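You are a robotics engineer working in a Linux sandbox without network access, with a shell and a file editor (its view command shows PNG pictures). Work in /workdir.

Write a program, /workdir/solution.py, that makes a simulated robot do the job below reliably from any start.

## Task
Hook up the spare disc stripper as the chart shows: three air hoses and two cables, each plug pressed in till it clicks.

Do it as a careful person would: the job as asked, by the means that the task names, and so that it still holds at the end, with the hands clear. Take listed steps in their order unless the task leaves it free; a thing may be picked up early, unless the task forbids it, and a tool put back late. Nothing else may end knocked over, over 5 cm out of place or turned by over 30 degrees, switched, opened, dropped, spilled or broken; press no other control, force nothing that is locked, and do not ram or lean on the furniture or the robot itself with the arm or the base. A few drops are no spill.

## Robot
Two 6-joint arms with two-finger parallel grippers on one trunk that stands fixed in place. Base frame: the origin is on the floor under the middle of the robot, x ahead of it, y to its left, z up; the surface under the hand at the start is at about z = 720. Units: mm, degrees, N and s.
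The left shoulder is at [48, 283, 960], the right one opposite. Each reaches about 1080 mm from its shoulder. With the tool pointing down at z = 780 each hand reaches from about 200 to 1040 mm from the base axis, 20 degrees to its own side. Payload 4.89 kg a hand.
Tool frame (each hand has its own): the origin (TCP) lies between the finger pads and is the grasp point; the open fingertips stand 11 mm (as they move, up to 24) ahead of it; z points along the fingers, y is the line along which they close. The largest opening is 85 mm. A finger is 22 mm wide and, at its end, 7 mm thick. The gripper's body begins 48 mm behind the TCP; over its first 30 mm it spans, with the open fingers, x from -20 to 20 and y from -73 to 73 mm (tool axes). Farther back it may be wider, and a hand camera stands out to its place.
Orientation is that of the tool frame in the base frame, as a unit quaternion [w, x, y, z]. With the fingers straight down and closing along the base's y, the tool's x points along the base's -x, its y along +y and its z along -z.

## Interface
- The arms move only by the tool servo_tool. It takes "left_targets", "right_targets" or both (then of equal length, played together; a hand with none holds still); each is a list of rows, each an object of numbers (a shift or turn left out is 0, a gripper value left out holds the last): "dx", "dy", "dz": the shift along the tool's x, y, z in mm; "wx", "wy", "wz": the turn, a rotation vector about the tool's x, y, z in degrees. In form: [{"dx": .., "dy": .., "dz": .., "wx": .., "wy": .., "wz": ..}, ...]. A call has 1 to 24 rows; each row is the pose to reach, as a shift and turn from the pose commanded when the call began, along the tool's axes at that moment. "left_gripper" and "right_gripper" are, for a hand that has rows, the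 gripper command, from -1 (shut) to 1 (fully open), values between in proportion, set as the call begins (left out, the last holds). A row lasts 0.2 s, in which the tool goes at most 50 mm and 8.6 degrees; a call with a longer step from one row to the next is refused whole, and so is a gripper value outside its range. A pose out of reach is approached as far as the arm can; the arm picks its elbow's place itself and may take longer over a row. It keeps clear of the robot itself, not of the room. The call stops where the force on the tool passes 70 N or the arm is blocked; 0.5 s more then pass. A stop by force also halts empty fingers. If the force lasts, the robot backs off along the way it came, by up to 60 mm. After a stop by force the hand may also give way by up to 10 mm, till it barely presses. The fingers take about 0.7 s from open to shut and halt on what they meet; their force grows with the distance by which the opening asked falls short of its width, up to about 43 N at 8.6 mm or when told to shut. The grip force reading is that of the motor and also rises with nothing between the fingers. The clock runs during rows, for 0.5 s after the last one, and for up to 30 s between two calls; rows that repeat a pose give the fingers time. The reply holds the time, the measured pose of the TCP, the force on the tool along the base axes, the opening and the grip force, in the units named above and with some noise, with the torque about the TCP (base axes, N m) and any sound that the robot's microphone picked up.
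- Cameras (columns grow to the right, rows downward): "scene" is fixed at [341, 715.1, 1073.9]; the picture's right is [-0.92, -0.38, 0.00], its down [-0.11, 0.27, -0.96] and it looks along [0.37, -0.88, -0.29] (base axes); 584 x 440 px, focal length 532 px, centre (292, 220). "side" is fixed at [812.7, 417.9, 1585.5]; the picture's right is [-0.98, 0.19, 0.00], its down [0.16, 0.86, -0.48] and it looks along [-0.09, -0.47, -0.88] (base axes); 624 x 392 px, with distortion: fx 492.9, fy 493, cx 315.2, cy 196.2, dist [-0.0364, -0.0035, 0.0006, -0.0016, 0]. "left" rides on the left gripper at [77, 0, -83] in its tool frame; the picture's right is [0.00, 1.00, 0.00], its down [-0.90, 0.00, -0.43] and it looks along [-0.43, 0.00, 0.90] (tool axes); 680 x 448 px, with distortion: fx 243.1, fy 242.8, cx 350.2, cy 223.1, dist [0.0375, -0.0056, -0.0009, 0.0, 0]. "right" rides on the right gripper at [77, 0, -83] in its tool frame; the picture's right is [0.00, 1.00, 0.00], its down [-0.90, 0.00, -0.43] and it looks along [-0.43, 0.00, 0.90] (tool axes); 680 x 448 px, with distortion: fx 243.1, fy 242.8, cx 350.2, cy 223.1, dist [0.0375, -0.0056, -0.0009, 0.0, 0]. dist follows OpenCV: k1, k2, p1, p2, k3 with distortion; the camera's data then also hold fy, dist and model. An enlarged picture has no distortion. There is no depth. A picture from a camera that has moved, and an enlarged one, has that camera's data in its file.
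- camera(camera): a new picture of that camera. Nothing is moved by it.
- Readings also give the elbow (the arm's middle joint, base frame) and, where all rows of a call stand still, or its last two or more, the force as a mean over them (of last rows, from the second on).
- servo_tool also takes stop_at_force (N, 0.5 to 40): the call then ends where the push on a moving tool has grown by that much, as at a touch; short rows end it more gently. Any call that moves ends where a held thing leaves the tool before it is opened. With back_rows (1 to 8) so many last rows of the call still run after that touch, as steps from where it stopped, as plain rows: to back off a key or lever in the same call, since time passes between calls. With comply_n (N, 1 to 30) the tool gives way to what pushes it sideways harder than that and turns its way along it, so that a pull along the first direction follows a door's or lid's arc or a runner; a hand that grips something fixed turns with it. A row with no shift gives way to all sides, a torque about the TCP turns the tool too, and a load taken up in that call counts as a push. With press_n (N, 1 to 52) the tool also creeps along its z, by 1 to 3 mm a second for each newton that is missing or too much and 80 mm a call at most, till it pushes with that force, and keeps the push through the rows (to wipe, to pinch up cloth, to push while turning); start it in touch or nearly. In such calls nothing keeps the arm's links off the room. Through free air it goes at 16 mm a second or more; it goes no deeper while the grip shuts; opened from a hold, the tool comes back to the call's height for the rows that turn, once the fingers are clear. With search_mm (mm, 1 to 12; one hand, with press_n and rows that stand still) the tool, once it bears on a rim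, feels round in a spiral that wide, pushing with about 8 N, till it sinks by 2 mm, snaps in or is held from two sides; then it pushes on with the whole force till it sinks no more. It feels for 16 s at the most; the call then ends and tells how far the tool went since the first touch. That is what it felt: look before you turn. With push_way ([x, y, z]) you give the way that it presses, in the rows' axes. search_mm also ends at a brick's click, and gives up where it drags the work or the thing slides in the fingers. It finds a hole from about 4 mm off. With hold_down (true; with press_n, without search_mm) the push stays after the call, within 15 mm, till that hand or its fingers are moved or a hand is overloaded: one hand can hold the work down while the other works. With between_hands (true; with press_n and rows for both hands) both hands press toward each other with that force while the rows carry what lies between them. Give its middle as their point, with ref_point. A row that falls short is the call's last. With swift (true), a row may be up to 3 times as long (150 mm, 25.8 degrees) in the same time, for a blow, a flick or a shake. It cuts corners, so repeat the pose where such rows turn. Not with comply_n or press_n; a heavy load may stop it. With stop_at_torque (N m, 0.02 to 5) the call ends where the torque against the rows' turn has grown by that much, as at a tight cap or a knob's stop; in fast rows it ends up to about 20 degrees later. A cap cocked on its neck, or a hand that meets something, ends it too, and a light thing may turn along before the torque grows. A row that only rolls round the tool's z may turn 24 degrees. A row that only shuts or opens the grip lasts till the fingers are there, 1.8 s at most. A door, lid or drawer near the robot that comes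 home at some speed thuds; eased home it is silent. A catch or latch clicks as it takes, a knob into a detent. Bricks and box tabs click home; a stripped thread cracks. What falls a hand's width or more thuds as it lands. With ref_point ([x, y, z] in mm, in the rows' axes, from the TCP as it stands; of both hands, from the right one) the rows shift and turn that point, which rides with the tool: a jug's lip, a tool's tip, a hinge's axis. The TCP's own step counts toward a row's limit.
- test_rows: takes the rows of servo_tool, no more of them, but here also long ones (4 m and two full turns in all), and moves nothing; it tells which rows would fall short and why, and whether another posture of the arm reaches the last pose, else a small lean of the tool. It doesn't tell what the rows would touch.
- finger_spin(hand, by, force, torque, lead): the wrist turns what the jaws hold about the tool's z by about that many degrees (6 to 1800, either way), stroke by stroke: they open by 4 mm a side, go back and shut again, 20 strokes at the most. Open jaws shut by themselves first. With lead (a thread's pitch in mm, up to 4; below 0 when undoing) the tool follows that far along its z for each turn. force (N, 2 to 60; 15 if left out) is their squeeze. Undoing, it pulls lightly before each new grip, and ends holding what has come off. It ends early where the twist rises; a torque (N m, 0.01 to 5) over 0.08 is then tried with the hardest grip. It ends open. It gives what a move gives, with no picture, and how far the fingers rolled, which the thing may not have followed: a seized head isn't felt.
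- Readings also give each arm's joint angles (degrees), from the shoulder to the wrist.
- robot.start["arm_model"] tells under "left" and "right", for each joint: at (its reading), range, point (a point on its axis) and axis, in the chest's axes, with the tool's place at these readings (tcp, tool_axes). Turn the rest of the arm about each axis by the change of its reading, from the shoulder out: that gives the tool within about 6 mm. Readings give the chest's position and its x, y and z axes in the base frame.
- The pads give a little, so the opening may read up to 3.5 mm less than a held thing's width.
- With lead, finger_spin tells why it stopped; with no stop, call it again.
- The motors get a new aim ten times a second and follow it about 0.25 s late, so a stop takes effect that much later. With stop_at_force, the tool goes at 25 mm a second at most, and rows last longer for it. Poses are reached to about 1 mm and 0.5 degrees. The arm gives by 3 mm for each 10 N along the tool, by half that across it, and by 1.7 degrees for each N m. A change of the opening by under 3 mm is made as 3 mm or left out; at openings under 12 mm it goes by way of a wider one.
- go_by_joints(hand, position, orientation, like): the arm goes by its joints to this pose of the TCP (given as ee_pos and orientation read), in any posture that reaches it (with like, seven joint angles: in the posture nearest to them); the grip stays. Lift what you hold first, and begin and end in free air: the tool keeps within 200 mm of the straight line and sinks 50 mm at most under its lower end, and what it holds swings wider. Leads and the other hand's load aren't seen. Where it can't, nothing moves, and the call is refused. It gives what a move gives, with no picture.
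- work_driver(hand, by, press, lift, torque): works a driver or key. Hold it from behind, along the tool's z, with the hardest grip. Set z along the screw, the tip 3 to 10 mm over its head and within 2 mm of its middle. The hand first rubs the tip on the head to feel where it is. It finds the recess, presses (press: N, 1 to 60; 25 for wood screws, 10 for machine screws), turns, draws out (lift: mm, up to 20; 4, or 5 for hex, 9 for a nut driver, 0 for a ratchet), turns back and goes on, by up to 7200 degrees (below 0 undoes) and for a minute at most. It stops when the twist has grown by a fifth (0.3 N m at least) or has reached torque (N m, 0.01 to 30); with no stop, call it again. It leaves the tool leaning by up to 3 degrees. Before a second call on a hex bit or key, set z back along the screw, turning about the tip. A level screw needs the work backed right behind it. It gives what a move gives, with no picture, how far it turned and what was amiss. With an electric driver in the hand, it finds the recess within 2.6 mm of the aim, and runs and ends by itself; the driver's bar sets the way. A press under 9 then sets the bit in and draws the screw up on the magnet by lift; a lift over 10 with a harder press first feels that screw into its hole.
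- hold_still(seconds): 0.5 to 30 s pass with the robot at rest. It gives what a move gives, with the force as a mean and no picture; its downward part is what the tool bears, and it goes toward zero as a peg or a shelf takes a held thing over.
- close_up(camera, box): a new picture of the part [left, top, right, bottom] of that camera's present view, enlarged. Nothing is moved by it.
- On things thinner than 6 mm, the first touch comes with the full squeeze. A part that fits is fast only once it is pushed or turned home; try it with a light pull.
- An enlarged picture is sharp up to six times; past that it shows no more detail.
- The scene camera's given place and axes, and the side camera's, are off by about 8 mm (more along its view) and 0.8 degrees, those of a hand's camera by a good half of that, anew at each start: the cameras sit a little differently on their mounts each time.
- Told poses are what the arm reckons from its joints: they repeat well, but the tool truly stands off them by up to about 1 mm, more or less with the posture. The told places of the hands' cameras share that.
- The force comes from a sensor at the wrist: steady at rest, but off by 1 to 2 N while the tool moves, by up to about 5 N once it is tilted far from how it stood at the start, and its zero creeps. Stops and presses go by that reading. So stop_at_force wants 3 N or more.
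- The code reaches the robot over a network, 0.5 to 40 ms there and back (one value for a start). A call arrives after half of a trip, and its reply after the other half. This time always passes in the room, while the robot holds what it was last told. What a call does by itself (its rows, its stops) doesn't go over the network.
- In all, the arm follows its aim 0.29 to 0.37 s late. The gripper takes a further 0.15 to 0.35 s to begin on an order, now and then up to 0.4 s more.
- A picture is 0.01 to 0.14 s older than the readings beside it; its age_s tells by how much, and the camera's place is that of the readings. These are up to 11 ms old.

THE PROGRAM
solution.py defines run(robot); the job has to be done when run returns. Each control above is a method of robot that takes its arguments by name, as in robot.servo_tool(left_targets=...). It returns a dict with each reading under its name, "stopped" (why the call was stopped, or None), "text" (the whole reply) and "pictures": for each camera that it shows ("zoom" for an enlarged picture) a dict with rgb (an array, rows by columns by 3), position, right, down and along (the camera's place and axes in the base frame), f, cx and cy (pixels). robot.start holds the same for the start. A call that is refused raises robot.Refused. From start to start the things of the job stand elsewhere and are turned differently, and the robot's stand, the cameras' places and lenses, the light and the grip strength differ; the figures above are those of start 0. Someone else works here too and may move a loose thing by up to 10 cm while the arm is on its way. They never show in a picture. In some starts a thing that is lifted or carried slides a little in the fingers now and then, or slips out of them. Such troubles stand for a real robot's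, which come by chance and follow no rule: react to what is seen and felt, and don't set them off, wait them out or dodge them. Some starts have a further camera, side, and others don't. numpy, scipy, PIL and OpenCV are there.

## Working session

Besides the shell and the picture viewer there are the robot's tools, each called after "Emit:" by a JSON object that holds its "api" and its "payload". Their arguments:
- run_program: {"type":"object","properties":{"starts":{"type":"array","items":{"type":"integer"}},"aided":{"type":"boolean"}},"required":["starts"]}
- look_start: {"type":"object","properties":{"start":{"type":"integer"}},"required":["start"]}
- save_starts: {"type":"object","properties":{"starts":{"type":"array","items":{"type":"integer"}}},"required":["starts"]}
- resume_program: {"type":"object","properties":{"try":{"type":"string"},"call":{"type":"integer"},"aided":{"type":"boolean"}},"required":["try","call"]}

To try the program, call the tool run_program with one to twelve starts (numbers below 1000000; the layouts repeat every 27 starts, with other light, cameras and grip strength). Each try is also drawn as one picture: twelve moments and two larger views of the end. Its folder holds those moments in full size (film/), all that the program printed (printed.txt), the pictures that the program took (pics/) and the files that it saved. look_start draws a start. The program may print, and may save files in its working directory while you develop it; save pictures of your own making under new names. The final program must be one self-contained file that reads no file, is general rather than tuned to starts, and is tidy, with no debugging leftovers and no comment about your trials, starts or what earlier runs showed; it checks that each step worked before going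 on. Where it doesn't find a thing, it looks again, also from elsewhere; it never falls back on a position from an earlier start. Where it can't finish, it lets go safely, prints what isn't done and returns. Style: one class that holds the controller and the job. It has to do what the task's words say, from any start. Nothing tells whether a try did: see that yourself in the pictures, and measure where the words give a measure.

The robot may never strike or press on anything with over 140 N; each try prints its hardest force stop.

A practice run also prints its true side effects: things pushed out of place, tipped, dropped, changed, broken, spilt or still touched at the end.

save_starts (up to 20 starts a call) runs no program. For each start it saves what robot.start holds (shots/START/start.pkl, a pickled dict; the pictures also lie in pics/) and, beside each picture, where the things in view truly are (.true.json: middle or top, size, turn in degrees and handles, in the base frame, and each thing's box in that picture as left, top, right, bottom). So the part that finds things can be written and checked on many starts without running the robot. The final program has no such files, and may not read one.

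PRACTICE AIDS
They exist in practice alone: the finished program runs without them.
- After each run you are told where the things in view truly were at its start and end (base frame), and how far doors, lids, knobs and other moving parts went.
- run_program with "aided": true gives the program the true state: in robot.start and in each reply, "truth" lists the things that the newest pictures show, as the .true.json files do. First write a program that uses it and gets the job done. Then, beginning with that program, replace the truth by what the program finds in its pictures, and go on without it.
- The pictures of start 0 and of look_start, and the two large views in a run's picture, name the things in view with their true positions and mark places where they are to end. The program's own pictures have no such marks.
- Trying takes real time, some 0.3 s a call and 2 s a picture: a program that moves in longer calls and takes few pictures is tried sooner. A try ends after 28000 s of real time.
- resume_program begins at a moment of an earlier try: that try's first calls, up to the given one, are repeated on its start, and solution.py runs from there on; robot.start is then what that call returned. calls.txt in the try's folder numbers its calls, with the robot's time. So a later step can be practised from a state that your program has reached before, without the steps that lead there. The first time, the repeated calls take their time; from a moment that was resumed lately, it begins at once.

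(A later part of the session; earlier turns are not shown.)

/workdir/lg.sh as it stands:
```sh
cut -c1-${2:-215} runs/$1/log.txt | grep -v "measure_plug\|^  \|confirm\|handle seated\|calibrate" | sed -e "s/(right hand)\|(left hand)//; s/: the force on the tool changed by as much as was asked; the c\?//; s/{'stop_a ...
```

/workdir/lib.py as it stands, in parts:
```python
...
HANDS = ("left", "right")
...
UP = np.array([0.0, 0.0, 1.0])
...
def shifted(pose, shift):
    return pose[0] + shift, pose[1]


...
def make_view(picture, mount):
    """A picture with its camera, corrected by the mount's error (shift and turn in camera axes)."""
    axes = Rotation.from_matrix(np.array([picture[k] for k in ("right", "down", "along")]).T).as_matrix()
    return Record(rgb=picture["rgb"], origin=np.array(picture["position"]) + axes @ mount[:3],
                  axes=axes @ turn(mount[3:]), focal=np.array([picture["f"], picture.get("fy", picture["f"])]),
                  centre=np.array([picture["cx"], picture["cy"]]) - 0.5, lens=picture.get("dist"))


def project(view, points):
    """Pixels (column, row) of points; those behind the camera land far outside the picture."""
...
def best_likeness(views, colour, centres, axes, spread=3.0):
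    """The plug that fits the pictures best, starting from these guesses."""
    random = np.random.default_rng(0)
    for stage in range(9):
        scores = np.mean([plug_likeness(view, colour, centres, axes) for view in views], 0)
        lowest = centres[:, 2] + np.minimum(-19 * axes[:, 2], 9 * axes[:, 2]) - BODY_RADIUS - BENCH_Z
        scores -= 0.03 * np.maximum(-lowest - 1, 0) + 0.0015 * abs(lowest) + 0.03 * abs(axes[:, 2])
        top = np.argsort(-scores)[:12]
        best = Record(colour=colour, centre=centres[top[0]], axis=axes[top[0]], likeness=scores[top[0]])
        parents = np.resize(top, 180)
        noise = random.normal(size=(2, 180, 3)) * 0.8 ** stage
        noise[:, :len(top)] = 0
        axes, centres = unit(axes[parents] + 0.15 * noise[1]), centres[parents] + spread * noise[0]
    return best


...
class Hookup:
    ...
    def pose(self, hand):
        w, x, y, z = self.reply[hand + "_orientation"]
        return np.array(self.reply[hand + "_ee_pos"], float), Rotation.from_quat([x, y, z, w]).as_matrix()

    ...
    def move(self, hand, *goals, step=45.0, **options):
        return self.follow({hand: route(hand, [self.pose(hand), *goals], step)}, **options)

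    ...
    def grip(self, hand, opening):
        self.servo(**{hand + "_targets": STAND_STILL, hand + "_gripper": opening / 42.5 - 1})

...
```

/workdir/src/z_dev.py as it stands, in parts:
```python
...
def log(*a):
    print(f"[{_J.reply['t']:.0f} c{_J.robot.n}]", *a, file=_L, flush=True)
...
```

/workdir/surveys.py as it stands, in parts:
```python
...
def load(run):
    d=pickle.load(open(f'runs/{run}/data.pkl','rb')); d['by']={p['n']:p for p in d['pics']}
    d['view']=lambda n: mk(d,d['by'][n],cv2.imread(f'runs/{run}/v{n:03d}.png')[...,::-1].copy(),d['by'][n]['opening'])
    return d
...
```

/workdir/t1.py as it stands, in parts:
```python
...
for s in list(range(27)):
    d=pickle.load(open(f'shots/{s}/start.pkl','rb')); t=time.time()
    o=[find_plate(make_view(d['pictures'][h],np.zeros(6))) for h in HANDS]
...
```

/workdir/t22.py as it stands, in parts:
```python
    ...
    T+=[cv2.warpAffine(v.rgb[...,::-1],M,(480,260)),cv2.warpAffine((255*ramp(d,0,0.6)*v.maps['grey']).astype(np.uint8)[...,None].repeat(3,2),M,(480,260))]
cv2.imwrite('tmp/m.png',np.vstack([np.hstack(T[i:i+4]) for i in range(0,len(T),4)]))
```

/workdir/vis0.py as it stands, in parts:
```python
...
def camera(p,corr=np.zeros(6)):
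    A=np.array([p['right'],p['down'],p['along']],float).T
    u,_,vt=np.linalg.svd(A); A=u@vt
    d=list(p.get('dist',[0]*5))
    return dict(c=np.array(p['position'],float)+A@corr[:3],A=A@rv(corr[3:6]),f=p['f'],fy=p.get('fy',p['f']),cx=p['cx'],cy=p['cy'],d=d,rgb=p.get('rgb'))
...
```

Emit:
{"api": "run_program", "payload": {"starts": [449876,579386,351838,428232,344421,206286,519944,845377,989890,423509,260109,986310], "aided": true}}

```text
start 449876: the program ran to its end; ended at 644 s after 378 calls; force stops 0; side effects: none; picture: runs/039_start449876/film.png
truly, at the start (base frame, mm): blue hose middle [583.0, 13.0, 723.0]; blue hose plug middle [584.0, 183.0, 728.0], turned -1.0 degrees; blue hose plug middle [582.0, -157.0, 728.0], turned 180.0 degrees; red hose middle [790.0, -70.0, 723.0]; red hose plug middle [773.0, 113.0, 728.0], turned 1.0 degrees; red hose plug middle [806.0, -252.0, 728.0], turned -179.0 degrees; green hose middle [818.0, 74.0, 723.0]; green hose plug middle [821.0, 246.0, 728.0], turned 159.0 degrees; green hose plug middle [851.0, -103.0, 728.0], turned 3.0 degrees; grey cable middle [798.0, 71.0, 728.0]; grey cable plug middle [874.0, 249.0, 728.0], turned 150.0 degrees; grey cable plug middle [773.0, -121.0, 728.0], turned -2.0 degrees; yellow cable middle [959.0, 84.0, 723.0]; yellow cable plug middle [957.0, 239.0, 728.0], turned -177.0 degrees; yellow cable plug middle [961.0, -71.0, 728.0], turned -8.0 degrees
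truly, at the end (base frame, mm): blue hose middle [663.0, 193.0, 773.0]; blue hose plug middle [698.0, 174.0, 763.0], turned 6.0 degrees; blue hose plug middle [676.0, 250.0, 757.0], turned 135.0 degrees; red hose middle [737.0, 47.0, 770.0]; red hose plug middle [698.0, 132.0, 763.0], turned 11.0 degrees; red hose plug middle [698.0, -32.0, 765.0], turned 166.0 degrees; green hose middle [732.0, 20.0, 776.0]; green hose plug middle [698.0, 90.0, 763.0], turned 11.0 degrees; green hose plug middle [698.0, -78.0, 765.0], turned 92.0 degrees; grey cable middle [709.0, -44.0, 855.0]; grey cable plug middle [698.0, 46.0, 763.0], turned 162.0 degrees; grey cable plug middle [698.0, -152.0, 761.0], turned 15.0 degrees; yellow cable middle [711.0, -231.0, 861.0]; yellow cable plug middle [698.0, -198.0, 761.0], turned -72.0 degrees; yellow cable plug middle [698.0, -265.0, 790.0], turned 173.0 degrees
All ten plugs are home.

start 579386: the program ran to its end; ended at 631 s after 363 calls; force stops 0; side effects: none; picture: runs/039_start579386/film.png
truly, at the start (base frame, mm): blue hose middle [575.0, -106.0, 723.0]; blue hose plug middle [589.0, 64.0, 728.0], turned -5.0 degrees; blue hose plug middle [560.0, -275.0, 728.0], turned 175.0 degrees; red hose middle [813.0, -168.0, 723.0]; red hose plug middle [813.0, 17.0, 728.0], turned -180.0 degrees; red hose plug middle [813.0, -353.0, 728.0], turned -1.0 degrees; green hose middle [782.0, 34.0, 723.0]; green hose plug middle [787.0, 219.0, 728.0], turned 179.0 degrees; green hose plug middle [777.0, -151.0, 728.0], turned 179.0 degrees; grey cable middle [938.0, -163.0, 723.0]; grey cable plug middle [966.0, 25.0, 728.0], turned -22.0 degrees; grey cable plug middle [959.0, -355.0, 728.0],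 turned -166.0 degrees; yellow cable middle [873.0, -39.0, 723.0]; yellow cable plug middle [880.0, 115.0, 728.0], turned 180.0 degrees; yellow cable plug middle [865.0, -194.0, 728.0], turned -178.0 degrees
truly, at the end (base frame, mm): blue hose middle [665.0, 93.0, 772.0]; blue hose plug middle [698.0, 74.0, 763.0], turned 5.0 degrees; blue hose plug middle [676.0, 150.0, 757.0], turned 164.0 degrees; red hose middle [745.0, -69.0, 778.0]; red hose plug middle [698.0, 31.0, 763.0], turned -44.0 degrees; red hose plug middle [698.0, -132.0, 765.0], turned 179.0 degrees; green hose middle [748.0, -92.0, 797.0]; green hose plug middle [698.0, -10.0, 763.0], turned -28.0 degrees; green hose plug middle [698.0, -178.0, 765.0], turned -152.0 degrees; grey cable middle [721.0, -157.0, 854.0]; grey cable plug middle [698.0, -54.0, 763.0], turned 19.0 degrees; grey cable plug middle [698.0, -252.0, 761.0], turned 178.0 degrees; yellow cable middle [721.0, -331.0, 856.0]; yellow cable plug middle [698.0, -298.0, 761.0], turned -84.0 degrees; yellow cable plug middle [698.0, -365.0, 791.0], turned -178.0 degrees
All ten plugs are home.

start 351838: the program ran to its end; ended at 649 s after 377 calls; force stops 0; side effects: none; picture: runs/039_start351838/film.png
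truly, at the start (base frame, mm): blue hose middle [575.0, -48.0, 723.0]; blue hose plug middle [581.0, 122.0, 728.0], turned -2.0 degrees; blue hose plug middle [569.0, -218.0, 728.0], turned 178.0 degrees; red hose middle [779.0, -172.0, 732.0]; red hose plug middle [678.0, -31.0, 762.0], turned 54.0 degrees; red hose plug middle [797.0, -348.0, 728.0], turned 178.0 degrees; green hose middle [783.0, 22.0, 723.0]; green hose plug middle [788.0, 207.0, 728.0], turned -179.0 degrees; green hose plug middle [818.0, -159.0, 728.0], turned 24.0 degrees; grey cable middle [852.0, -203.0, 723.0]; grey cable plug middle [865.0, -9.0, 728.0], turned 178.0 degrees; grey cable plug middle [838.0, -398.0, 728.0], turned -179.0 degrees; yellow cable middle [922.0, -124.0, 723.0]; yellow cable plug middle [930.0, 30.0, 728.0], turned 179.0 degrees; yellow cable plug middle [913.0, -279.0, 728.0], turned -12.0 degrees
truly, at the end (base frame, mm): blue hose middle [680.0, 72.0, 779.0]; blue hose plug middle [698.0, 74.0, 763.0], turned -1.0 degrees; blue hose plug middle [676.0, 150.0, 757.0], turned 175.0 degrees; red hose middle [734.0, -52.0, 780.0]; red hose plug middle [698.0, -132.0, 765.0], turned 177.0 degrees; red hose plug middle [698.0, 32.0, 763.0], turned 177.0 degrees; green hose middle [743.0, -103.0, 783.0]; green hose plug middle [698.0, -10.0, 763.0], turned -14.0 degrees; green hose plug middle [698.0, -178.0, 765.0], turned 178.0 degrees; grey cable middle [717.0, -157.0, 855.0]; grey cable plug middle [698.0, -54.0, 763.0], turned 16.0 degrees; grey cable plug middle [698.0, -252.0, 761.0], turned 180.0 degrees; yellow cable middle [721.0, -334.0, 856.0]; yellow cable plug middle [698.0, -298.0, 761.0], turned -73.0 degrees; yellow cable plug middle [698.0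, -365.0, 790.0], turned 171.0 degrees
All ten plugs are home.

start 428232: the program ran to its end; ended at 768 s after 458 calls; force stops 0; side effects: none; picture: runs/039_start428232/film.png
truly, at the start (base frame, mm): blue hose middle [593.0, 116.0, 723.0]; blue hose plug middle [586.0, 286.0, 728.0], turned 2.0 degrees; blue hose plug middle [596.0, -54.0, 728.0], turned -180.0 degrees; red hose middle [745.0, -3.0, 726.0]; red hose plug middle [609.0, 12.0, 733.0], turned 116.0 degrees; red hose plug middle [782.0, -156.0, 728.0], turned -178.0 degrees; green hose middle [795.0, 134.0, 723.0]; green hose plug middle [800.0, 319.0, 728.0], turned -179.0 degrees; green hose plug middle [781.0, -50.0, 728.0], turned -13.0 degrees; grey cable middle [910.0, 11.0, 723.0]; grey cable plug middle [863.0, 201.0, 728.0], turned -165.0 degrees; grey cable plug middle [956.0, -178.0, 728.0], turned -161.0 degrees; yellow cable middle [951.0, 161.0, 723.0]; yellow cable plug middle [949.0, 316.0, 728.0], turned -177.0 degrees; yellow cable plug middle [953.0, 6.0, 728.0], turned -8.0 degrees
truly, at the end (base frame, mm): blue hose middle [689.0, 221.0, 781.0]; blue hose plug middle [698.0, 224.0, 763.0], turned 16.0 degrees; blue hose plug middle [676.0, 300.0, 757.0], turned 177.0 degrees; red hose middle [736.0, 112.0, 770.0]; red hose plug middle [698.0, 182.0, 763.0], turned 46.0 degrees; red hose plug middle [698.0, 18.0, 765.0], turned 166.0 degrees; green hose middle [735.0, 52.0, 784.0]; green hose plug middle [698.0, -28.0, 765.0], turned 134.0 degrees; green hose plug middle [698.0, 140.0, 763.0], turned -76.0 degrees; grey cable middle [717.0, -8.0, 855.0]; grey cable plug middle [698.0, 96.0, 763.0], turned 18.0 degrees; grey cable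 plug middle [698.0, -102.0, 761.0], turned 165.0 degrees; yellow cable middle [715.0, -180.0, 860.0]; yellow cable plug middle [698.0, -148.0, 761.0], turned -49.0 degrees; yellow cable plug middle [698.0, -215.0, 790.0], turned -178.0 degrees
All ten plugs are home.

start 344421: the program ran to its end; ended at 656 s after 442 calls; force stops 0; side effects: sr green a on the floor; sr green b on the floor; picture: runs/039_start344421/film.png
truly, at the start (base frame, mm): blue hose middle [592.0, 68.0, 723.0]; blue hose plug middle [602.0, 238.0, 728.0], turned -4.0 degrees; blue hose plug middle [581.0, -102.0, 728.0], turned 177.0 degrees; red hose middle [791.0, 99.0, 723.0]; red hose plug middle [783.0, 284.0, 728.0], turned -177.0 degrees; red hose plug middle [799.0, -86.0, 728.0], turned -23.0 degrees; green hose middle [826.0, 194.0, 723.0]; green hose plug middle [869.0, 374.0, 728.0], turned 167.0 degrees; green hose plug middle [785.0, 14.0, 728.0], turned -24.0 degrees; grey cable middle [917.0, 30.0, 726.0]; grey cable plug middle [991.0, 209.0, 728.0], turned 155.0 degrees; grey cable plug middle [881.0, -161.0, 728.0], turned -8.0 degrees; yellow cable middle [923.0, 135.0, 724.0]; yellow cable plug middle [902.0, 288.0, 728.0], turned -173.0 degrees; yellow cable plug middle [961.0, -15.0, 728.0], turned 15.0 degrees
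truly, at the end (base frame, mm): blue hose middle [719.0, 250.0, 778.0]; blue hose plug middle [676.0, 300.0, 757.0], turned -75.0 degrees; blue hose plug middle [698.0, 224.0, 763.0], turned 164.0 degrees; red hose middle [735.0, 118.0, 772.0]; red hose plug middle [698.0, 182.0, 763.0], turned 8.0 degrees; red hose plug middle [698.0, 18.0, 765.0], turned 168.0 degrees; green hose middle [343.0, 670.0, 9.0]; green hose plug middle [357.0, 839.0, 8.0], turned -155.0 degrees; green hose plug middle [214.0, 577.0, 8.0], turned -98.0 degrees; grey cable middle [720.0, -5.0, 854.0]; grey cable plug middle [698.0, 96.0, 763.0], turned 17.0 degrees; grey cable plug middle [698.0, -102.0, 761.0], turned -139.0 degrees; yellow cable middle [714.0, -179.0, 860.0]; yellow cable plug middle [698.0, -148.0, 761.0], turned -66.0 degrees; yellow cable plug middle [698.0, -215.0, 790.0], turned -177.0 degrees
Not done: no plug is seen home in B, OPEN

start 206286: the program ran to its end; ended at 623 s after 354 calls; force stops 0; side effects: none; picture: runs/039_start206286/film.png
truly, at the start (base frame, mm): blue hose middle [581.0, -160.0, 723.0]; blue hose plug middle [579.0, 10.0, 728.0], turned 0.0 degrees; blue hose plug middle [583.0, -330.0, 728.0], turned -179.0 degrees; red hose middle [802.0, -51.0, 725.0]; red hose plug middle [812.0, 133.0, 728.0], turned 176.0 degrees; red hose plug middle [789.0, -235.0, 728.0], turned -10.0 degrees; green hose middle [785.0, 31.0, 723.0]; green hose plug middle [812.0, 206.0, 728.0], turned 156.0 degrees; green hose plug middle [775.0, -149.0, 728.0], turned -10.0 degrees; grey cable middle [842.0, -137.0, 724.0]; grey cable plug middle [884.0, 53.0, 728.0], turned -24.0 degrees; grey cable plug middle [799.0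, -327.0, 728.0], turned 168.0 degrees; yellow cable middle [886.0, -26.0, 723.0]; yellow cable plug middle [858.0, 126.0, 728.0], turned -164.0 degrees; yellow cable plug middle [914.0, -179.0, 728.0], turned -161.0 degrees
truly, at the end (base frame, mm): blue hose middle [663.0, 93.0, 772.0]; blue hose plug middle [698.0, 74.0, 763.0], turned 3.0 degrees; blue hose plug middle [676.0, 150.0, 757.0], turned 136.0 degrees; red hose middle [741.0, -60.0, 781.0]; red hose plug middle [698.0, 32.0, 763.0], turned -15.0 degrees; red hose plug middle [698.0, -132.0, 765.0], turned 163.0 degrees; green hose middle [745.0, -94.0, 785.0]; green hose plug middle [698.0, -10.0, 763.0], turned 13.0 degrees; green hose plug middle [698.0, -178.0, 765.0], turned 170.0 degrees; grey cable middle [720.0, -155.0, 854.0]; grey cable plug middle [698.0, -54.0, 763.0], turned 14.0 degrees; grey cable plug middle [698.0, -252.0, 761.0], turned -179.0 degrees; yellow cable middle [682.0, -302.0, 810.0]; yellow cable plug middle [698.0, -365.0, 790.0], turned 3.0 degrees; yellow cable plug middle [698.0, -298.0, 761.0], turned -170.0 degrees
All ten plugs are home.

start 519944: the program ran to its end; ended at 843 s after 496 calls; force stops 0; side effects: none; picture: runs/039_start519944/film.png
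truly, at the start (base frame, mm): blue hose middle [566.0, 41.0, 723.0]; blue hose plug middle [551.0, 211.0, 728.0], turned 5.0 degrees; blue hose plug middle [581.0, -128.0, 728.0], turned -175.0 degrees; red hose middle [805.0, -4.0, 724.0]; red hose plug middle [809.0, 175.0, 728.0], turned 172.0 degrees; red hose plug middle [809.0, -186.0, 728.0], turned -4.0 degrees; green hose middle [801.0, 73.0, 724.0]; green hose plug middle [801.0, 247.0, 728.0], turned -13.0 degrees; green hose plug middle [782.0, -92.0, 728.0], turned 161.0 degrees; grey cable middle [917.0, -71.0, 723.0]; grey cable plug middle [868.0, 118.0, 728.0], turned -164.0 degrees; grey cable plug middle [964.0, -260.0, 728.0], turned -161.0 degrees; yellow cable middle [903.0, 116.0, 723.0]; yellow cable plug middle [891.0, 271.0, 728.0], turned -173.0 degrees; yellow cable plug middle [916.0, -38.0, 728.0], turned -5.0 degrees
truly, at the end (base frame, mm): blue hose middle [665.0, 194.0, 772.0]; blue hose plug middle [698.0, 174.0, 763.0], turned 2.0 degrees; blue hose plug middle [676.0, 250.0, 757.0], turned 164.0 degrees; red hose middle [740.0, 47.0, 769.0]; red hose plug middle [698.0, 132.0, 763.0], turned -19.0 degrees; red hose plug middle [698.0, -32.0, 765.0], turned -166.0 degrees; green hose middle [723.0, 3.0, 808.0]; green hose plug middle [698.0, 90.0, 763.0], turned 165.0 degrees; green hose plug middle [698.0, -78.0, 765.0], turned 166.0 degrees; grey cable middle [716.0, -56.0, 856.0]; grey cable plug middle [698.0, 46.0, 763.0], turned 15.0 degrees; grey cable plug middle [698.0, -152.0, 761.0], turned -167.0 degrees; yellow cable middle [711.0, -229.0, 861.0]; yellow cable plug middle [698.0, -198.0, 761.0], turned -57.0 degrees; yellow cable plug middle [698.0, -265.0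, 791.0], turned -179.0 degrees
All ten plugs are home.

start 845377: the program ran to its end; ended at 743 s after 429 calls; force stops 0; side effects: none; picture: runs/039_start845377/film.png
truly, at the start (base frame, mm): blue hose middle [598.0, 3.0, 723.0]; blue hose plug middle [592.0, 173.0, 728.0], turned 2.0 degrees; blue hose plug middle [604.0, -167.0, 728.0], turned -178.0 degrees; red hose middle [815.0, -96.0, 723.0]; red hose plug middle [796.0, 87.0, 728.0], turned -174.0 degrees; red hose plug middle [834.0, -280.0, 728.0], turned -173.0 degrees; green hose middle [842.0, 89.0, 723.0]; green hose plug middle [869.0, 270.0, 728.0], turned -12.0 degrees; green hose plug middle [782.0, -80.0, 728.0], turned 160.0 degrees; grey cable middle [846.0, 9.0, 724.0]; grey cable plug middle [807.0, 199.0, 728.0], turned -170.0 degrees; grey cable plug middle [862.0, -181.0, 728.0], turned -8.0 degrees; yellow cable middle [929.0, -58.0, 723.0]; yellow cable plug middle [941.0, 97.0, 728.0], turned 178.0 degrees; yellow cable plug middle [918.0, -213.0, 728.0], turned -13.0 degrees
truly, at the end (base frame, mm): blue hose middle [665.0, 192.0, 773.0]; blue hose plug middle [698.0, 174.0, 763.0], turned 0.0 degrees; blue hose plug middle [676.0, 250.0, 757.0], turned 151.0 degrees; red hose middle [734.0, 64.0, 771.0]; red hose plug middle [698.0, 132.0, 763.0], turned -56.0 degrees; red hose plug middle [698.0, -32.0, 765.0], turned -179.0 degrees; green hose middle [738.0, 6.0, 775.0]; green hose plug middle [698.0, -78.0, 765.0], turned 165.0 degrees; green hose plug middle [698.0, 90.0, 763.0], turned 110.0 degrees; grey cable middle [707.0, -44.0, 855.0]; grey cable plug middle [698.0, 46.0, 763.0], turned 163.0 degrees; grey cable plug middle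 [698.0, -152.0, 761.0], turned 15.0 degrees; yellow cable middle [713.0, -227.0, 861.0]; yellow cable plug middle [698.0, -198.0, 761.0], turned 2.0 degrees; yellow cable plug middle [698.0, -265.0, 790.0], turned -172.0 degrees
All ten plugs are home.

start 989890: the program ran to its end; ended at 896 s after 508 calls; force stops 0; side effects: none; picture: runs/039_start989890/film.png
truly, at the start (base frame, mm): blue hose middle [597.0, -113.0, 723.0]; blue hose plug middle [602.0, 57.0, 728.0], turned -1.0 degrees; blue hose plug middle [598.0, -284.0, 728.0], turned -177.0 degrees; red hose middle [807.0, -143.0, 723.0]; red hose plug middle [804.0, 42.0, 728.0], turned -177.0 degrees; red hose plug middle [813.0, -328.0, 728.0], turned 1.0 degrees; green hose middle [824.0, 76.0, 725.0]; green hose plug middle [818.0, 249.0, 728.0], turned 8.0 degrees; green hose plug middle [736.0, 8.0, 750.0], turned 44.0 degrees; grey cable middle [899.0, -21.0, 732.0]; grey cable plug middle [883.0, 171.0, 728.0], turned -163.0 degrees; grey cable plug middle [863.0, -210.0, 728.0], turned -23.0 degrees; yellow cable middle [906.0, -98.0, 723.0]; yellow cable plug middle [908.0, 57.0, 728.0], turned -7.0 degrees; yellow cable plug middle [904.0, -253.0, 728.0], turned -37.0 degrees
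truly, at the end (base frame, mm): blue hose middle [692.0, 189.0, 785.0]; blue hose plug middle [698.0, 124.0, 763.0], turned -57.0 degrees; blue hose plug middle [676.0, 200.0, 757.0], turned 165.0 degrees; red hose middle [737.0, -26.0, 774.0]; red hose plug middle [698.0, 81.0, 764.0], turned -45.0 degrees; red hose plug middle [698.0, -82.0, 766.0], turned -163.0 degrees; green hose middle [739.0, -57.0, 786.0]; green hose plug middle [698.0, 40.0, 763.0], turned -75.0 degrees; green hose plug middle [698.0, -128.0, 765.0], turned -124.0 degrees; grey cable middle [719.0, -103.0, 853.0]; grey cable plug middle [698.0, -4.0, 763.0], turned 16.0 degrees; grey cable plug middle [698.0, -202.0, 761.0], turned -178.0 degrees; yellow cable middle [681.0, -253.0, 810.0]; yellow cable plug middle [697.0, -315.0, 790.0], turned -15.0 degrees; yellow cable plug middle [698.0, -248.0, 761.0], turned -135.0 degrees
All ten plugs are home.

start 423509: the program ran to its end; ended at 722 s after 419 calls; force stops 0; side effects: none; picture: runs/039_start423509/film.png
truly, at the start (base frame, mm): blue hose middle [584.0, 38.0, 723.0]; blue hose plug middle [578.0, 208.0, 728.0], turned 2.0 degrees; blue hose plug middle [591.0, -132.0, 728.0], turned -178.0 degrees; red hose middle [781.0, 8.0, 723.0]; red hose plug middle [780.0, 194.0, 728.0], turned -178.0 degrees; red hose plug middle [779.0, -177.0, 728.0], turned 0.0 degrees; green hose middle [876.0, 23.0, 723.0]; green hose plug middle [847.0, 202.0, 728.0], turned -176.0 degrees; green hose plug middle [961.0, -140.0, 728.0], turned 37.0 degrees; grey cable middle [857.0, -43.0, 726.0]; grey cable plug middle [884.0, 150.0, 728.0], turned 175.0 degrees; grey cable plug middle [839.0, -238.0,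 728.0], turned -4.0 degrees; yellow cable middle [916.0, 105.0, 723.0]; yellow cable plug middle [902.0, 259.0, 728.0], turned -172.0 degrees; yellow cable plug middle [931.0, -50.0, 728.0], turned -8.0 degrees
truly, at the end (base frame, mm): blue hose middle [666.0, 186.0, 777.0]; blue hose plug middle [698.0, 174.0, 763.0], turned 3.0 degrees; blue hose plug middle [676.0, 250.0, 757.0], turned 139.0 degrees; red hose middle [740.0, 48.0, 778.0]; red hose plug middle [698.0, 132.0, 763.0], turned 4.0 degrees; red hose plug middle [698.0, -32.0, 765.0], turned -177.0 degrees; green hose middle [747.0, -2.0, 819.0]; green hose plug middle [698.0, 90.0, 763.0], turned -32.0 degrees; green hose plug middle [698.0, -78.0, 765.0], turned -164.0 degrees; grey cable middle [740.0, -63.0, 836.0]; grey cable plug middle [698.0, 46.0, 763.0], turned -59.0 degrees; grey cable plug middle [698.0, -152.0, 761.0], turned -152.0 degrees; yellow cable middle [713.0, -232.0, 860.0]; yellow cable plug middle [698.0, -198.0, 761.0], turned -66.0 degrees; yellow cable plug middle [698.0, -265.0, 790.0], turned 167.0 degrees
All ten plugs are home.

start 260109: the program ran to its end; ended at 962 s after 540 calls; force stops 0; side effects: none; picture: runs/039_start260109/film.png
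truly, at the start (base frame, mm): blue hose middle [569.0, -53.0, 723.0]; blue hose plug middle [577.0, 117.0, 728.0], turned -3.0 degrees; blue hose plug middle [562.0, -223.0, 728.0], turned 178.0 degrees; red hose middle [828.0, -138.0, 723.0]; red hose plug middle [850.0, 45.0, 728.0], turned 173.0 degrees; red hose plug middle [805.0, -322.0, 728.0], turned -8.0 degrees; green hose middle [821.0, 38.0, 723.0]; green hose plug middle [866.0, 217.0, 728.0], turned 166.0 degrees; green hose plug middle [775.0, -141.0, 728.0], turned 167.0 degrees; grey cable middle [865.0, -44.0, 723.0]; grey cable plug middle [875.0, 151.0, 728.0], turned 179.0 degrees; grey cable plug middle [855.0, -238.0, 728.0], turned -178.0 degrees; yellow cable middle [924.0, -55.0, 723.0]; yellow cable plug middle [919.0, 100.0, 728.0], turned -176.0 degrees; yellow cable plug middle [930.0, -210.0, 728.0], turned -7.0 degrees
truly, at the end (base frame, mm): blue hose middle [689.0, 120.0, 781.0]; blue hose plug middle [698.0, 124.0, 763.0], turned 3.0 degrees; blue hose plug middle [676.0, 200.0, 757.0], turned 160.0 degrees; red hose middle [738.0, -4.0, 781.0]; red hose plug middle [698.0, 82.0, 763.0], turned -45.0 degrees; red hose plug middle [698.0, -82.0, 765.0], turned -164.0 degrees; green hose middle [736.0, -28.0, 793.0]; green hose plug middle [698.0, -128.0, 765.0], turned 15.0 degrees; green hose plug middle [698.0, 40.0, 763.0], turned -164.0 degrees; grey cable middle [716.0, -113.0, 855.0]; grey cable plug middle [698.0, -4.0, 763.0], turned -10.0 degrees; grey cable plug middle [698.0, -202.0, 761.0], turned 165.0 degrees; yellow cable middle [718.0, -278.0, 858.0]; yellow cable plug middle [698.0, -248.0, 761.0], turned -21.0 degrees; yellow cable plug middle [698.0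, -315.0, 790.0], turned -171.0 degrees
All ten plugs are home.

start 986310: the program ran to its end; ended at 979 s after 537 calls; force stops 0; side effects: none; picture: runs/039_start986310/film.png
truly, at the start (base frame, mm): blue hose middle [590.0, 83.0, 723.0]; blue hose plug middle [598.0, 253.0, 728.0], turned -3.0 degrees; blue hose plug middle [580.0, -87.0, 728.0], turned 177.0 degrees; red hose middle [821.0, -77.0, 723.0]; red hose plug middle [800.0, 107.0, 728.0], turned 5.0 degrees; red hose plug middle [839.0, -260.0, 728.0], turned -175.0 degrees; green hose middle [881.0, 7.0, 727.0]; green hose plug middle [896.0, 172.0, 728.0], turned 164.0 degrees; green hose plug middle [968.0, -23.0, 728.0], turned 137.0 degrees; grey cable middle [827.0, -146.0, 728.0]; grey cable plug middle [880.0, 42.0, 728.0], turned 163.0 degrees; grey cable plug middle [800.0, -339.0, 728.0], turned -6.0 degrees; yellow cable middle [927.0, -6.0, 723.0]; yellow cable plug middle [944.0, 148.0, 728.0], turned 176.0 degrees; yellow cable plug middle [909.0, -160.0, 728.0], turned -166.0 degrees
truly, at the end (base frame, mm): blue hose middle [702.0, 179.0, 786.0]; blue hose plug middle [676.0, 200.0, 757.0], turned -2.0 degrees; blue hose plug middle [698.0, 124.0, 763.0], turned 178.0 degrees; red hose middle [731.0, -24.0, 776.0]; red hose plug middle [698.0, 82.0, 764.0], turned -24.0 degrees; red hose plug middle [698.0, -82.0, 766.0], turned 167.0 degrees; green hose middle [738.0, -64.0, 794.0]; green hose plug middle [698.0, 39.0, 764.0], turned 75.0 degrees; green hose plug middle [698.0, -128.0, 765.0], turned -50.0 degrees; grey cable middle [732.0, -87.0, 839.0]; grey cable plug middle [698.0, -4.0, 763.0], turned 41.0 degrees; grey cable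 plug middle [698.0, -202.0, 761.0], turned -103.0 degrees; yellow cable middle [710.0, -277.0, 861.0]; yellow cable plug middle [698.0, -315.0, 790.0], turned 12.0 degrees; yellow cable plug middle [698.0, -248.0, 761.0], turned -173.0 degrees
All ten plugs are home.
```

```bash
cd /workdir; sh lg.sh 039_start344421 | grep -n "" | sed -n '/find_plugs green/,/find_plugs grey/p' | head -30; python3 - <<'E'
import json,glob
for f in glob.glob('shots/9/pics/*.true.json')[:1]: print([t['name'] for t in json.load(open(f))])
E
```

```text
52:[292 c172] find_plugs green 2 ['[829.4 396. 727.9] h63 e0' '[782.1 48.4 727.9] h-55 e0'] TRUE [([830 396 728] -27 90) ([782 49 728] -146 89)] 
53:[292 c172] plan_plugging left [829.4 396. 727.9] h63 e0 -> B held [ 1.7 0. 27.5] lean 45 wrist [0 0 1] open 22 cost 37 
54:[292 c172] resting_pose [909.4 520.9 746.5] cost 219 
55:[292 c172] resting_pose [906.4 526.1 746.5] cost 176 
56:[292 c172] resting_pose [905.8 517.2 748.6] cost 219 
57:[292 c172] resting_pose [901.5 524.8 748.6] cost 176 
58:[292 c172] resting_pose [913.2 524.7 748.6] cost 219 
59:[292 c172] resting_pose [899.6 530.7 748.6] cost 185 
60:[292 c172] resting_pose [905.2 516.6 748.8] cost 219 
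61:[292 c172] resting_pose [900.6 524.5 748.8] cost 176 
62:[292 c172] resting_pose [904.3 523.9 748.8] cost 232 
63:[292 c172] resting_pose [840.5 530.4 748.8] cost 217 
64:[292 c172] resting_pose [903.1 514.5 747.3] cost 219 
65:[292 c172] resting_pose [897.7 523.7 747.3] cost 176 
66:[292 c172] plan_drawing left [829.4 396. 727.9] h63 e0 -> None held [-11.6 0. 17.5] lean -90 wrist [0 0 1] open 22 cost 16 aim [897.6 626. 728.5] 
67:[309 c180] pick True open 15.2 
68:[309 c181] look_in_hand [-11. -0.5 17.4] lean -90.2 open 15.2 base [830.1 394.6 772.7] tilt 90.7 TRUE [([830 395 772] -27 90) ([782 49 728] -147 90)] 
69:[309 c181] resting_pose [907. 526.8 746.5] cost 176 
70:[322 c186] servo left {} [697.2 218.8 950.1] [0 -0.9 0.1] open 27.6 None ['heard: thud thud']
71:[325 c186] lay_down done 
72:[340 c201] find_plugs green 2 [] TRUE [([357 839 8] -155 90) ([214 577 8] -98 90)] 
73:[340 c201] plan_plugging None 
74:[340 c201] plan_shifting None 
75:[340 c201] plan_tugging None 
76:[343 c209] find_plugs grey 2 ['[ 862.3 -157. 727.9] h-107 e0' '[976.8 216.1 727.9] h76 e0'] TRUE [([977 217 728] 166 90) ([862 -156 728] -17 90)] 
125:[583 c355] find_plugs green 2 [] TRUE [([357 839 8] -155 90) ([214 577 8] -98 90)] 
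126:[583 c355] plan_plugging None 
127:[583 c355] plan_shifting None 
128:[583 c355] plan_tugging None 
129:[587 c357] measure_standing red [697.9 180.9 754.6] -0.6 Traceback (most recent call last):
  File "<stdin>", line 2, in <module>
TypeError: string indices must be integers, not 'str'
```

View /workdir/runs/039_start344421/film.png

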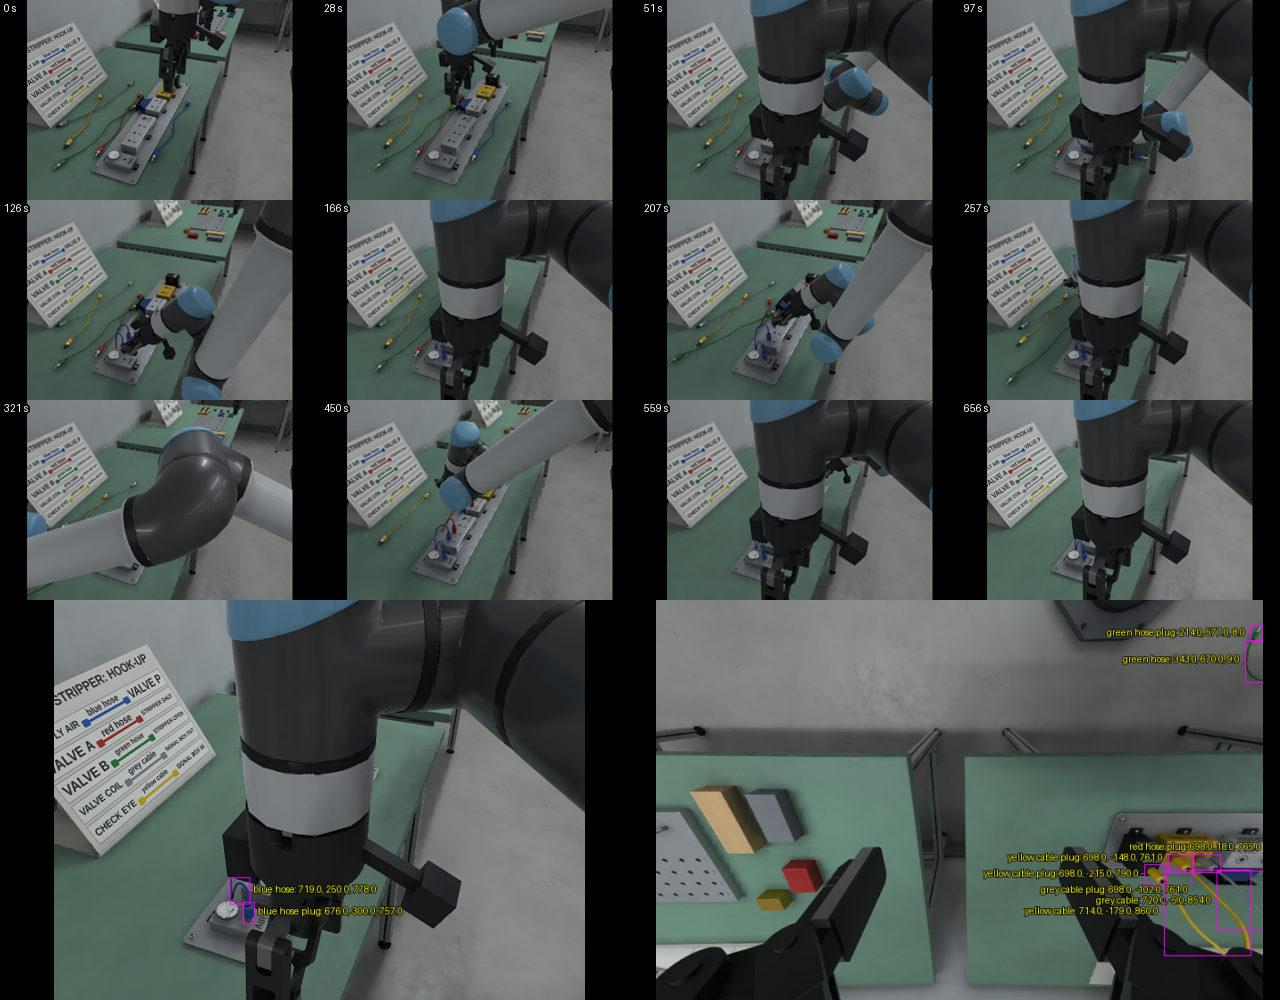

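```bash
cd /workdir && awk '/^18[2-6] /,/^187 /' runs/039_start344421/texts.txt | grep "^18\|left_ee_pos\|left_opening\|left_wrist\|heard\|stopped\|^ t:" | cut -c1-170; cat > t23.py <<'E'
from lib import *
import pickle
T=[]
for s in (9,0,2,20,1,12):
    S=pickle.load(open(f'shots/{s}/start.pkl','rb')); u,x=np.meshgrid(np.linspace(900,-900,900),np.linspace(1300,300,500)); ims=[]
    for h in HANDS:
        v=make_view(S['pictures'][h],np.zeros(6)); ims.append(cv2.remap(v.rgb[...,::-1].copy(),project(v,np.stack([x,u,u*0+720],-1)).astype(np.float32),None,cv2.INTER_LINEAR))
    im=np.where((u>0)[...,None],*ims).copy()
    for y in range(-800,801,100): cv2.line(im,(450-y//2,0),(450-y//2,25 if y%500 else 500),(0,255,255),1)
    cv2.putText(im,str(s),(4,490),0,0.7,(0,255,255),2); T.append(im)
cv2.imwrite('tmp/m.png',np.vstack([np.hstack(T[i:i+2]) for i in range(0,len(T),2)]))
E
python3 t23.py
```

```text
182 servo_tool {'left_targets': (14, [-163.5, -8.9, 33.0, 0.3, 0.6, 48.0]), 'stop_at_force': 8} 
 t: 317.6
left_ee_pos: [906.7, 526.9, 757.9]
left_wrist_force: [0.0, -0.8, 0.4]
left_opening: 14.8
183 servo_tool {'left_targets': (4, [-0.3, -0.2, 11.4, -0.1, -0.1, 0.3]), 'stop_at_force': 5} 
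 t: 319.0
left_ee_pos: [906.8, 526.8, 746.4]
left_wrist_force: [-0.2, -0.4, -0.2]
left_opening: 14.8
184 servo_tool {'left_targets': (3, [0]), 'left_gripper': -0.3647058823529412} 
 t: 320.6
left_ee_pos: [906.8, 526.8, 746.5]
left_wrist_force: [-0.1, -0.3, -0.4]
left_opening: 27.6
185 servo_tool {'left_targets': (4, [0.2, -0.1, -45.0, 0.0, 0.0, 0.0])} 
 t: 322.1
left_ee_pos: [906.6, 526.6, 791.9]
left_wrist_force: [0.2, -0.7, -0.3]
left_opening: 27.6
186 servo_tool {'left_targets': (12, [281.1, -244.3, -157.2, -0.1, -0.2, 14.8])} 
 t: 325.1
left_ee_pos: [697.2, 218.8, 950.1]
left_wrist_force: [0.0, -0.9, 0.1]
left_opening: 27.6
heard: thud, thud
187 servo_tool {'left_targets': (16, [-160.7, -0.1, -0.2, 0.1, 0.1, 0.1]), 'right_targets': (16, [-380.0, 417.2, 66.1, -0.1, -0.1, 0.1]), 'left_gripper': 1, 'right_grippe
```

View /workdir/tmp/m.png

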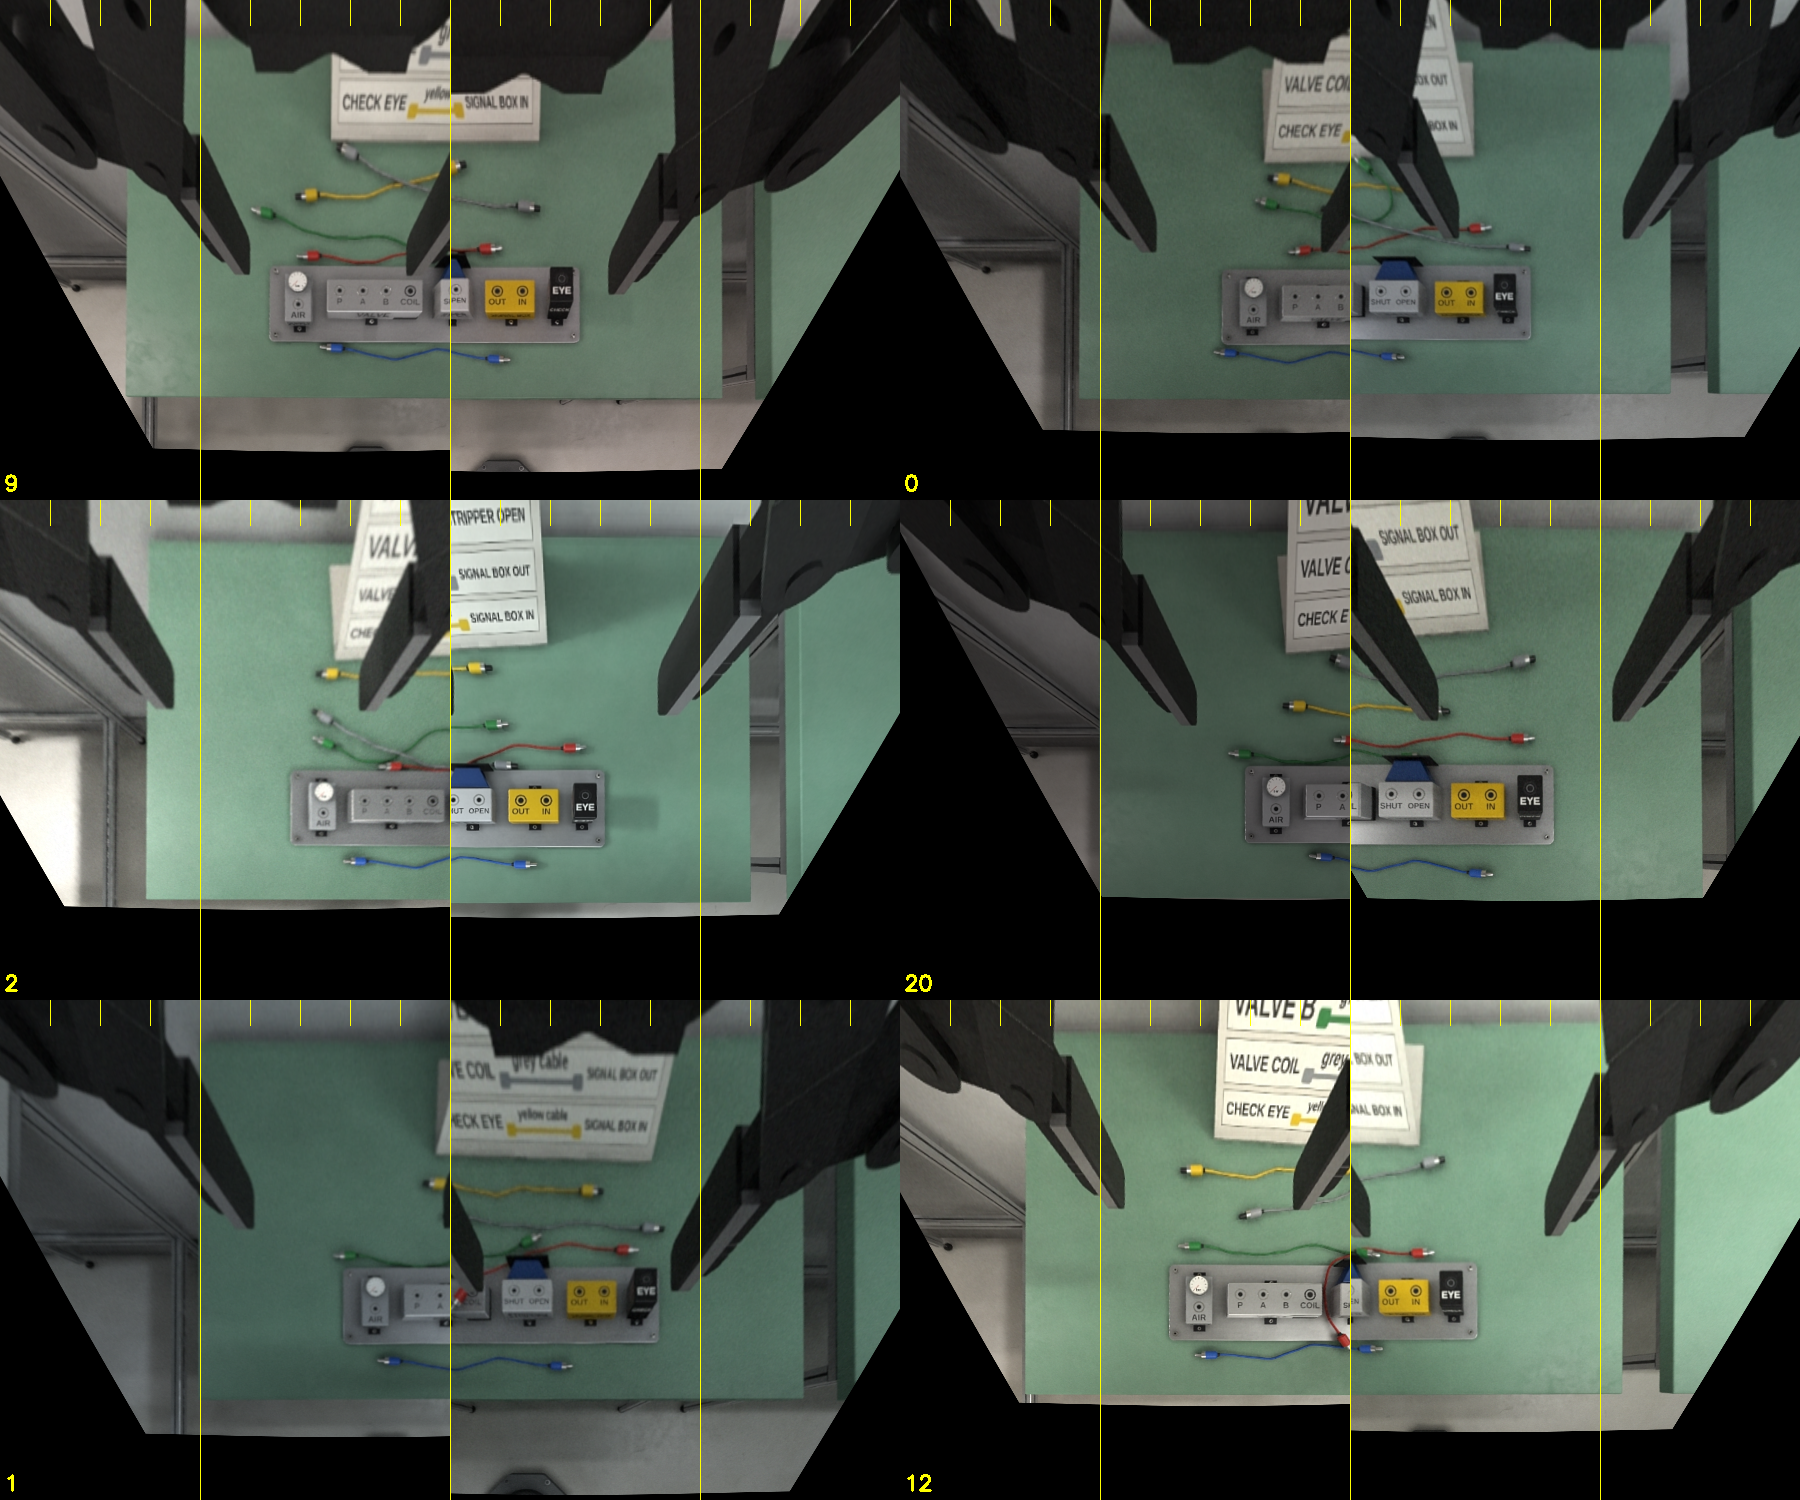

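```bash
cd /workdir && ls runs/039_start344421/state_* | tr '\n' ' '; python3 - <<'E'
import glob,re
run='039_start344421'; n=max(k for k in (int(re.search(r'state_(\d+)',f)[1]) for f in glob.glob(f'runs/{run}/state_*.pkl')) if k<183)
code='''
def show(self,tag):
    im=self.robot.camera(camera="left")["pictures"]["left"]["rgb"]; cv2.imwrite(f"q{self.robot.n}.png",im[...,::-1])
    log(tag,self.pose("left")[0],[(t["centre"],t.get("yaw"),t.get("tilt")) for t in _T["last"] if t["name"].startswith("green")])
show(self,"held"); self.grip("left",27); show(self,"open")
clear=shifted(self.pose("left"),45*UP); self.move("left",clear,step=15); show(self,"clear")
for k in range(3):
    self.robot.hold_still(seconds=0.7); show(self,"wait")
'''
open('resume.cfg','w').write(repr([dict(state=f'{run}/state_{n}.pkl',call=183,start=344421,code=code)]))
E
```

```text
runs/039_start344421/state_102.pkl runs/039_start344421/state_129.pkl runs/039_start344421/state_140.pkl runs/039_start344421/state_166.pkl runs/039_start344421/state_18.pkl runs/039_start344421/state_186.pkl runs/039_start344421/state_223.pkl runs/039_start344421/state_250.pkl runs/039_start344421/state_276.pkl runs/039_start344421/state_304.pkl runs/039_start344421/state_330.pkl runs/039_start344421/state_340.pkl runs/039_start344421/state_365.pkl runs/039_start344421/state_390.pkl runs/039_start344421/state_415.pkl runs/039_start344421/state_58.pkl runs/039_start344421/state_82.pkl 
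```

Emit:
{"api": "save_starts", "payload": {"starts": [344421]}}

```text
shots/344421: start.pkl, pics/000_scene.true.json, pics/000_right.true.json, pics/000_left.true.json, pics/000_side.true.json
```

Emit:
{"api": "resume_program", "payload": {"try": "039_start344421", "call": 183, "aided": true}}

```text
start 344421: the program ran to its end; ended at 326 s after 11 calls; force stops 0; side effects: none; picture: runs/041_start344421/film.png
truly, at the start (base frame, mm): blue hose middle [592.0, 68.0, 723.0]; blue hose plug middle [602.0, 238.0, 728.0], turned -4.0 degrees; blue hose plug middle [581.0, -102.0, 728.0], turned 177.0 degrees; red hose middle [791.0, 99.0, 723.0]; red hose plug middle [783.0, 284.0, 728.0], turned -177.0 degrees; red hose plug middle [799.0, -86.0, 728.0], turned -23.0 degrees; green hose middle [826.0, 194.0, 723.0]; green hose plug middle [869.0, 374.0, 728.0], turned 167.0 degrees; green hose plug middle [785.0, 14.0, 728.0], turned -24.0 degrees; grey cable middle [917.0, 30.0, 726.0]; grey cable plug middle [991.0, 209.0, 728.0], turned 155.0 degrees; grey cable plug middle [881.0, -161.0, 728.0], turned -8.0 degrees; yellow cable middle [923.0, 135.0, 724.0]; yellow cable plug middle [902.0, 288.0, 728.0], turned -173.0 degrees; yellow cable plug middle [961.0, -15.0, 728.0], turned 15.0 degrees
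truly, at the end (base frame, mm): blue hose middle [719.0, 250.0, 778.0]; blue hose plug middle [676.0, 300.0, 757.0], turned -75.0 degrees; blue hose plug middle [698.0, 224.0, 763.0], turned 164.0 degrees; red hose middle [735.0, 118.0, 772.0]; red hose plug middle [698.0, 182.0, 763.0], turned 8.0 degrees; red hose plug middle [698.0, 18.0, 765.0], turned 168.0 degrees; green hose middle [832.0, 374.0, 727.0]; green hose plug middle [915.0, 535.0, 728.0], turned -55.0 degrees; green hose plug middle [803.0, 192.0, 728.0], turned -169.0 degrees; grey cable middle [923.0, 29.0, 725.0]; grey cable plug middle [977.0, 217.0, 728.0], turned 166.0 degrees; grey cable plug middle [862.0, -156.0, 728.0], turned -17.0 degrees; yellow cable middle [931.0, 133.0, 723.0]; yellow cable plug middle [930.0, 288.0, 728.0], turned -171.0 degrees; yellow cable plug middle [936.0, -23.0, 728.0], turned -4.0 degrees
```

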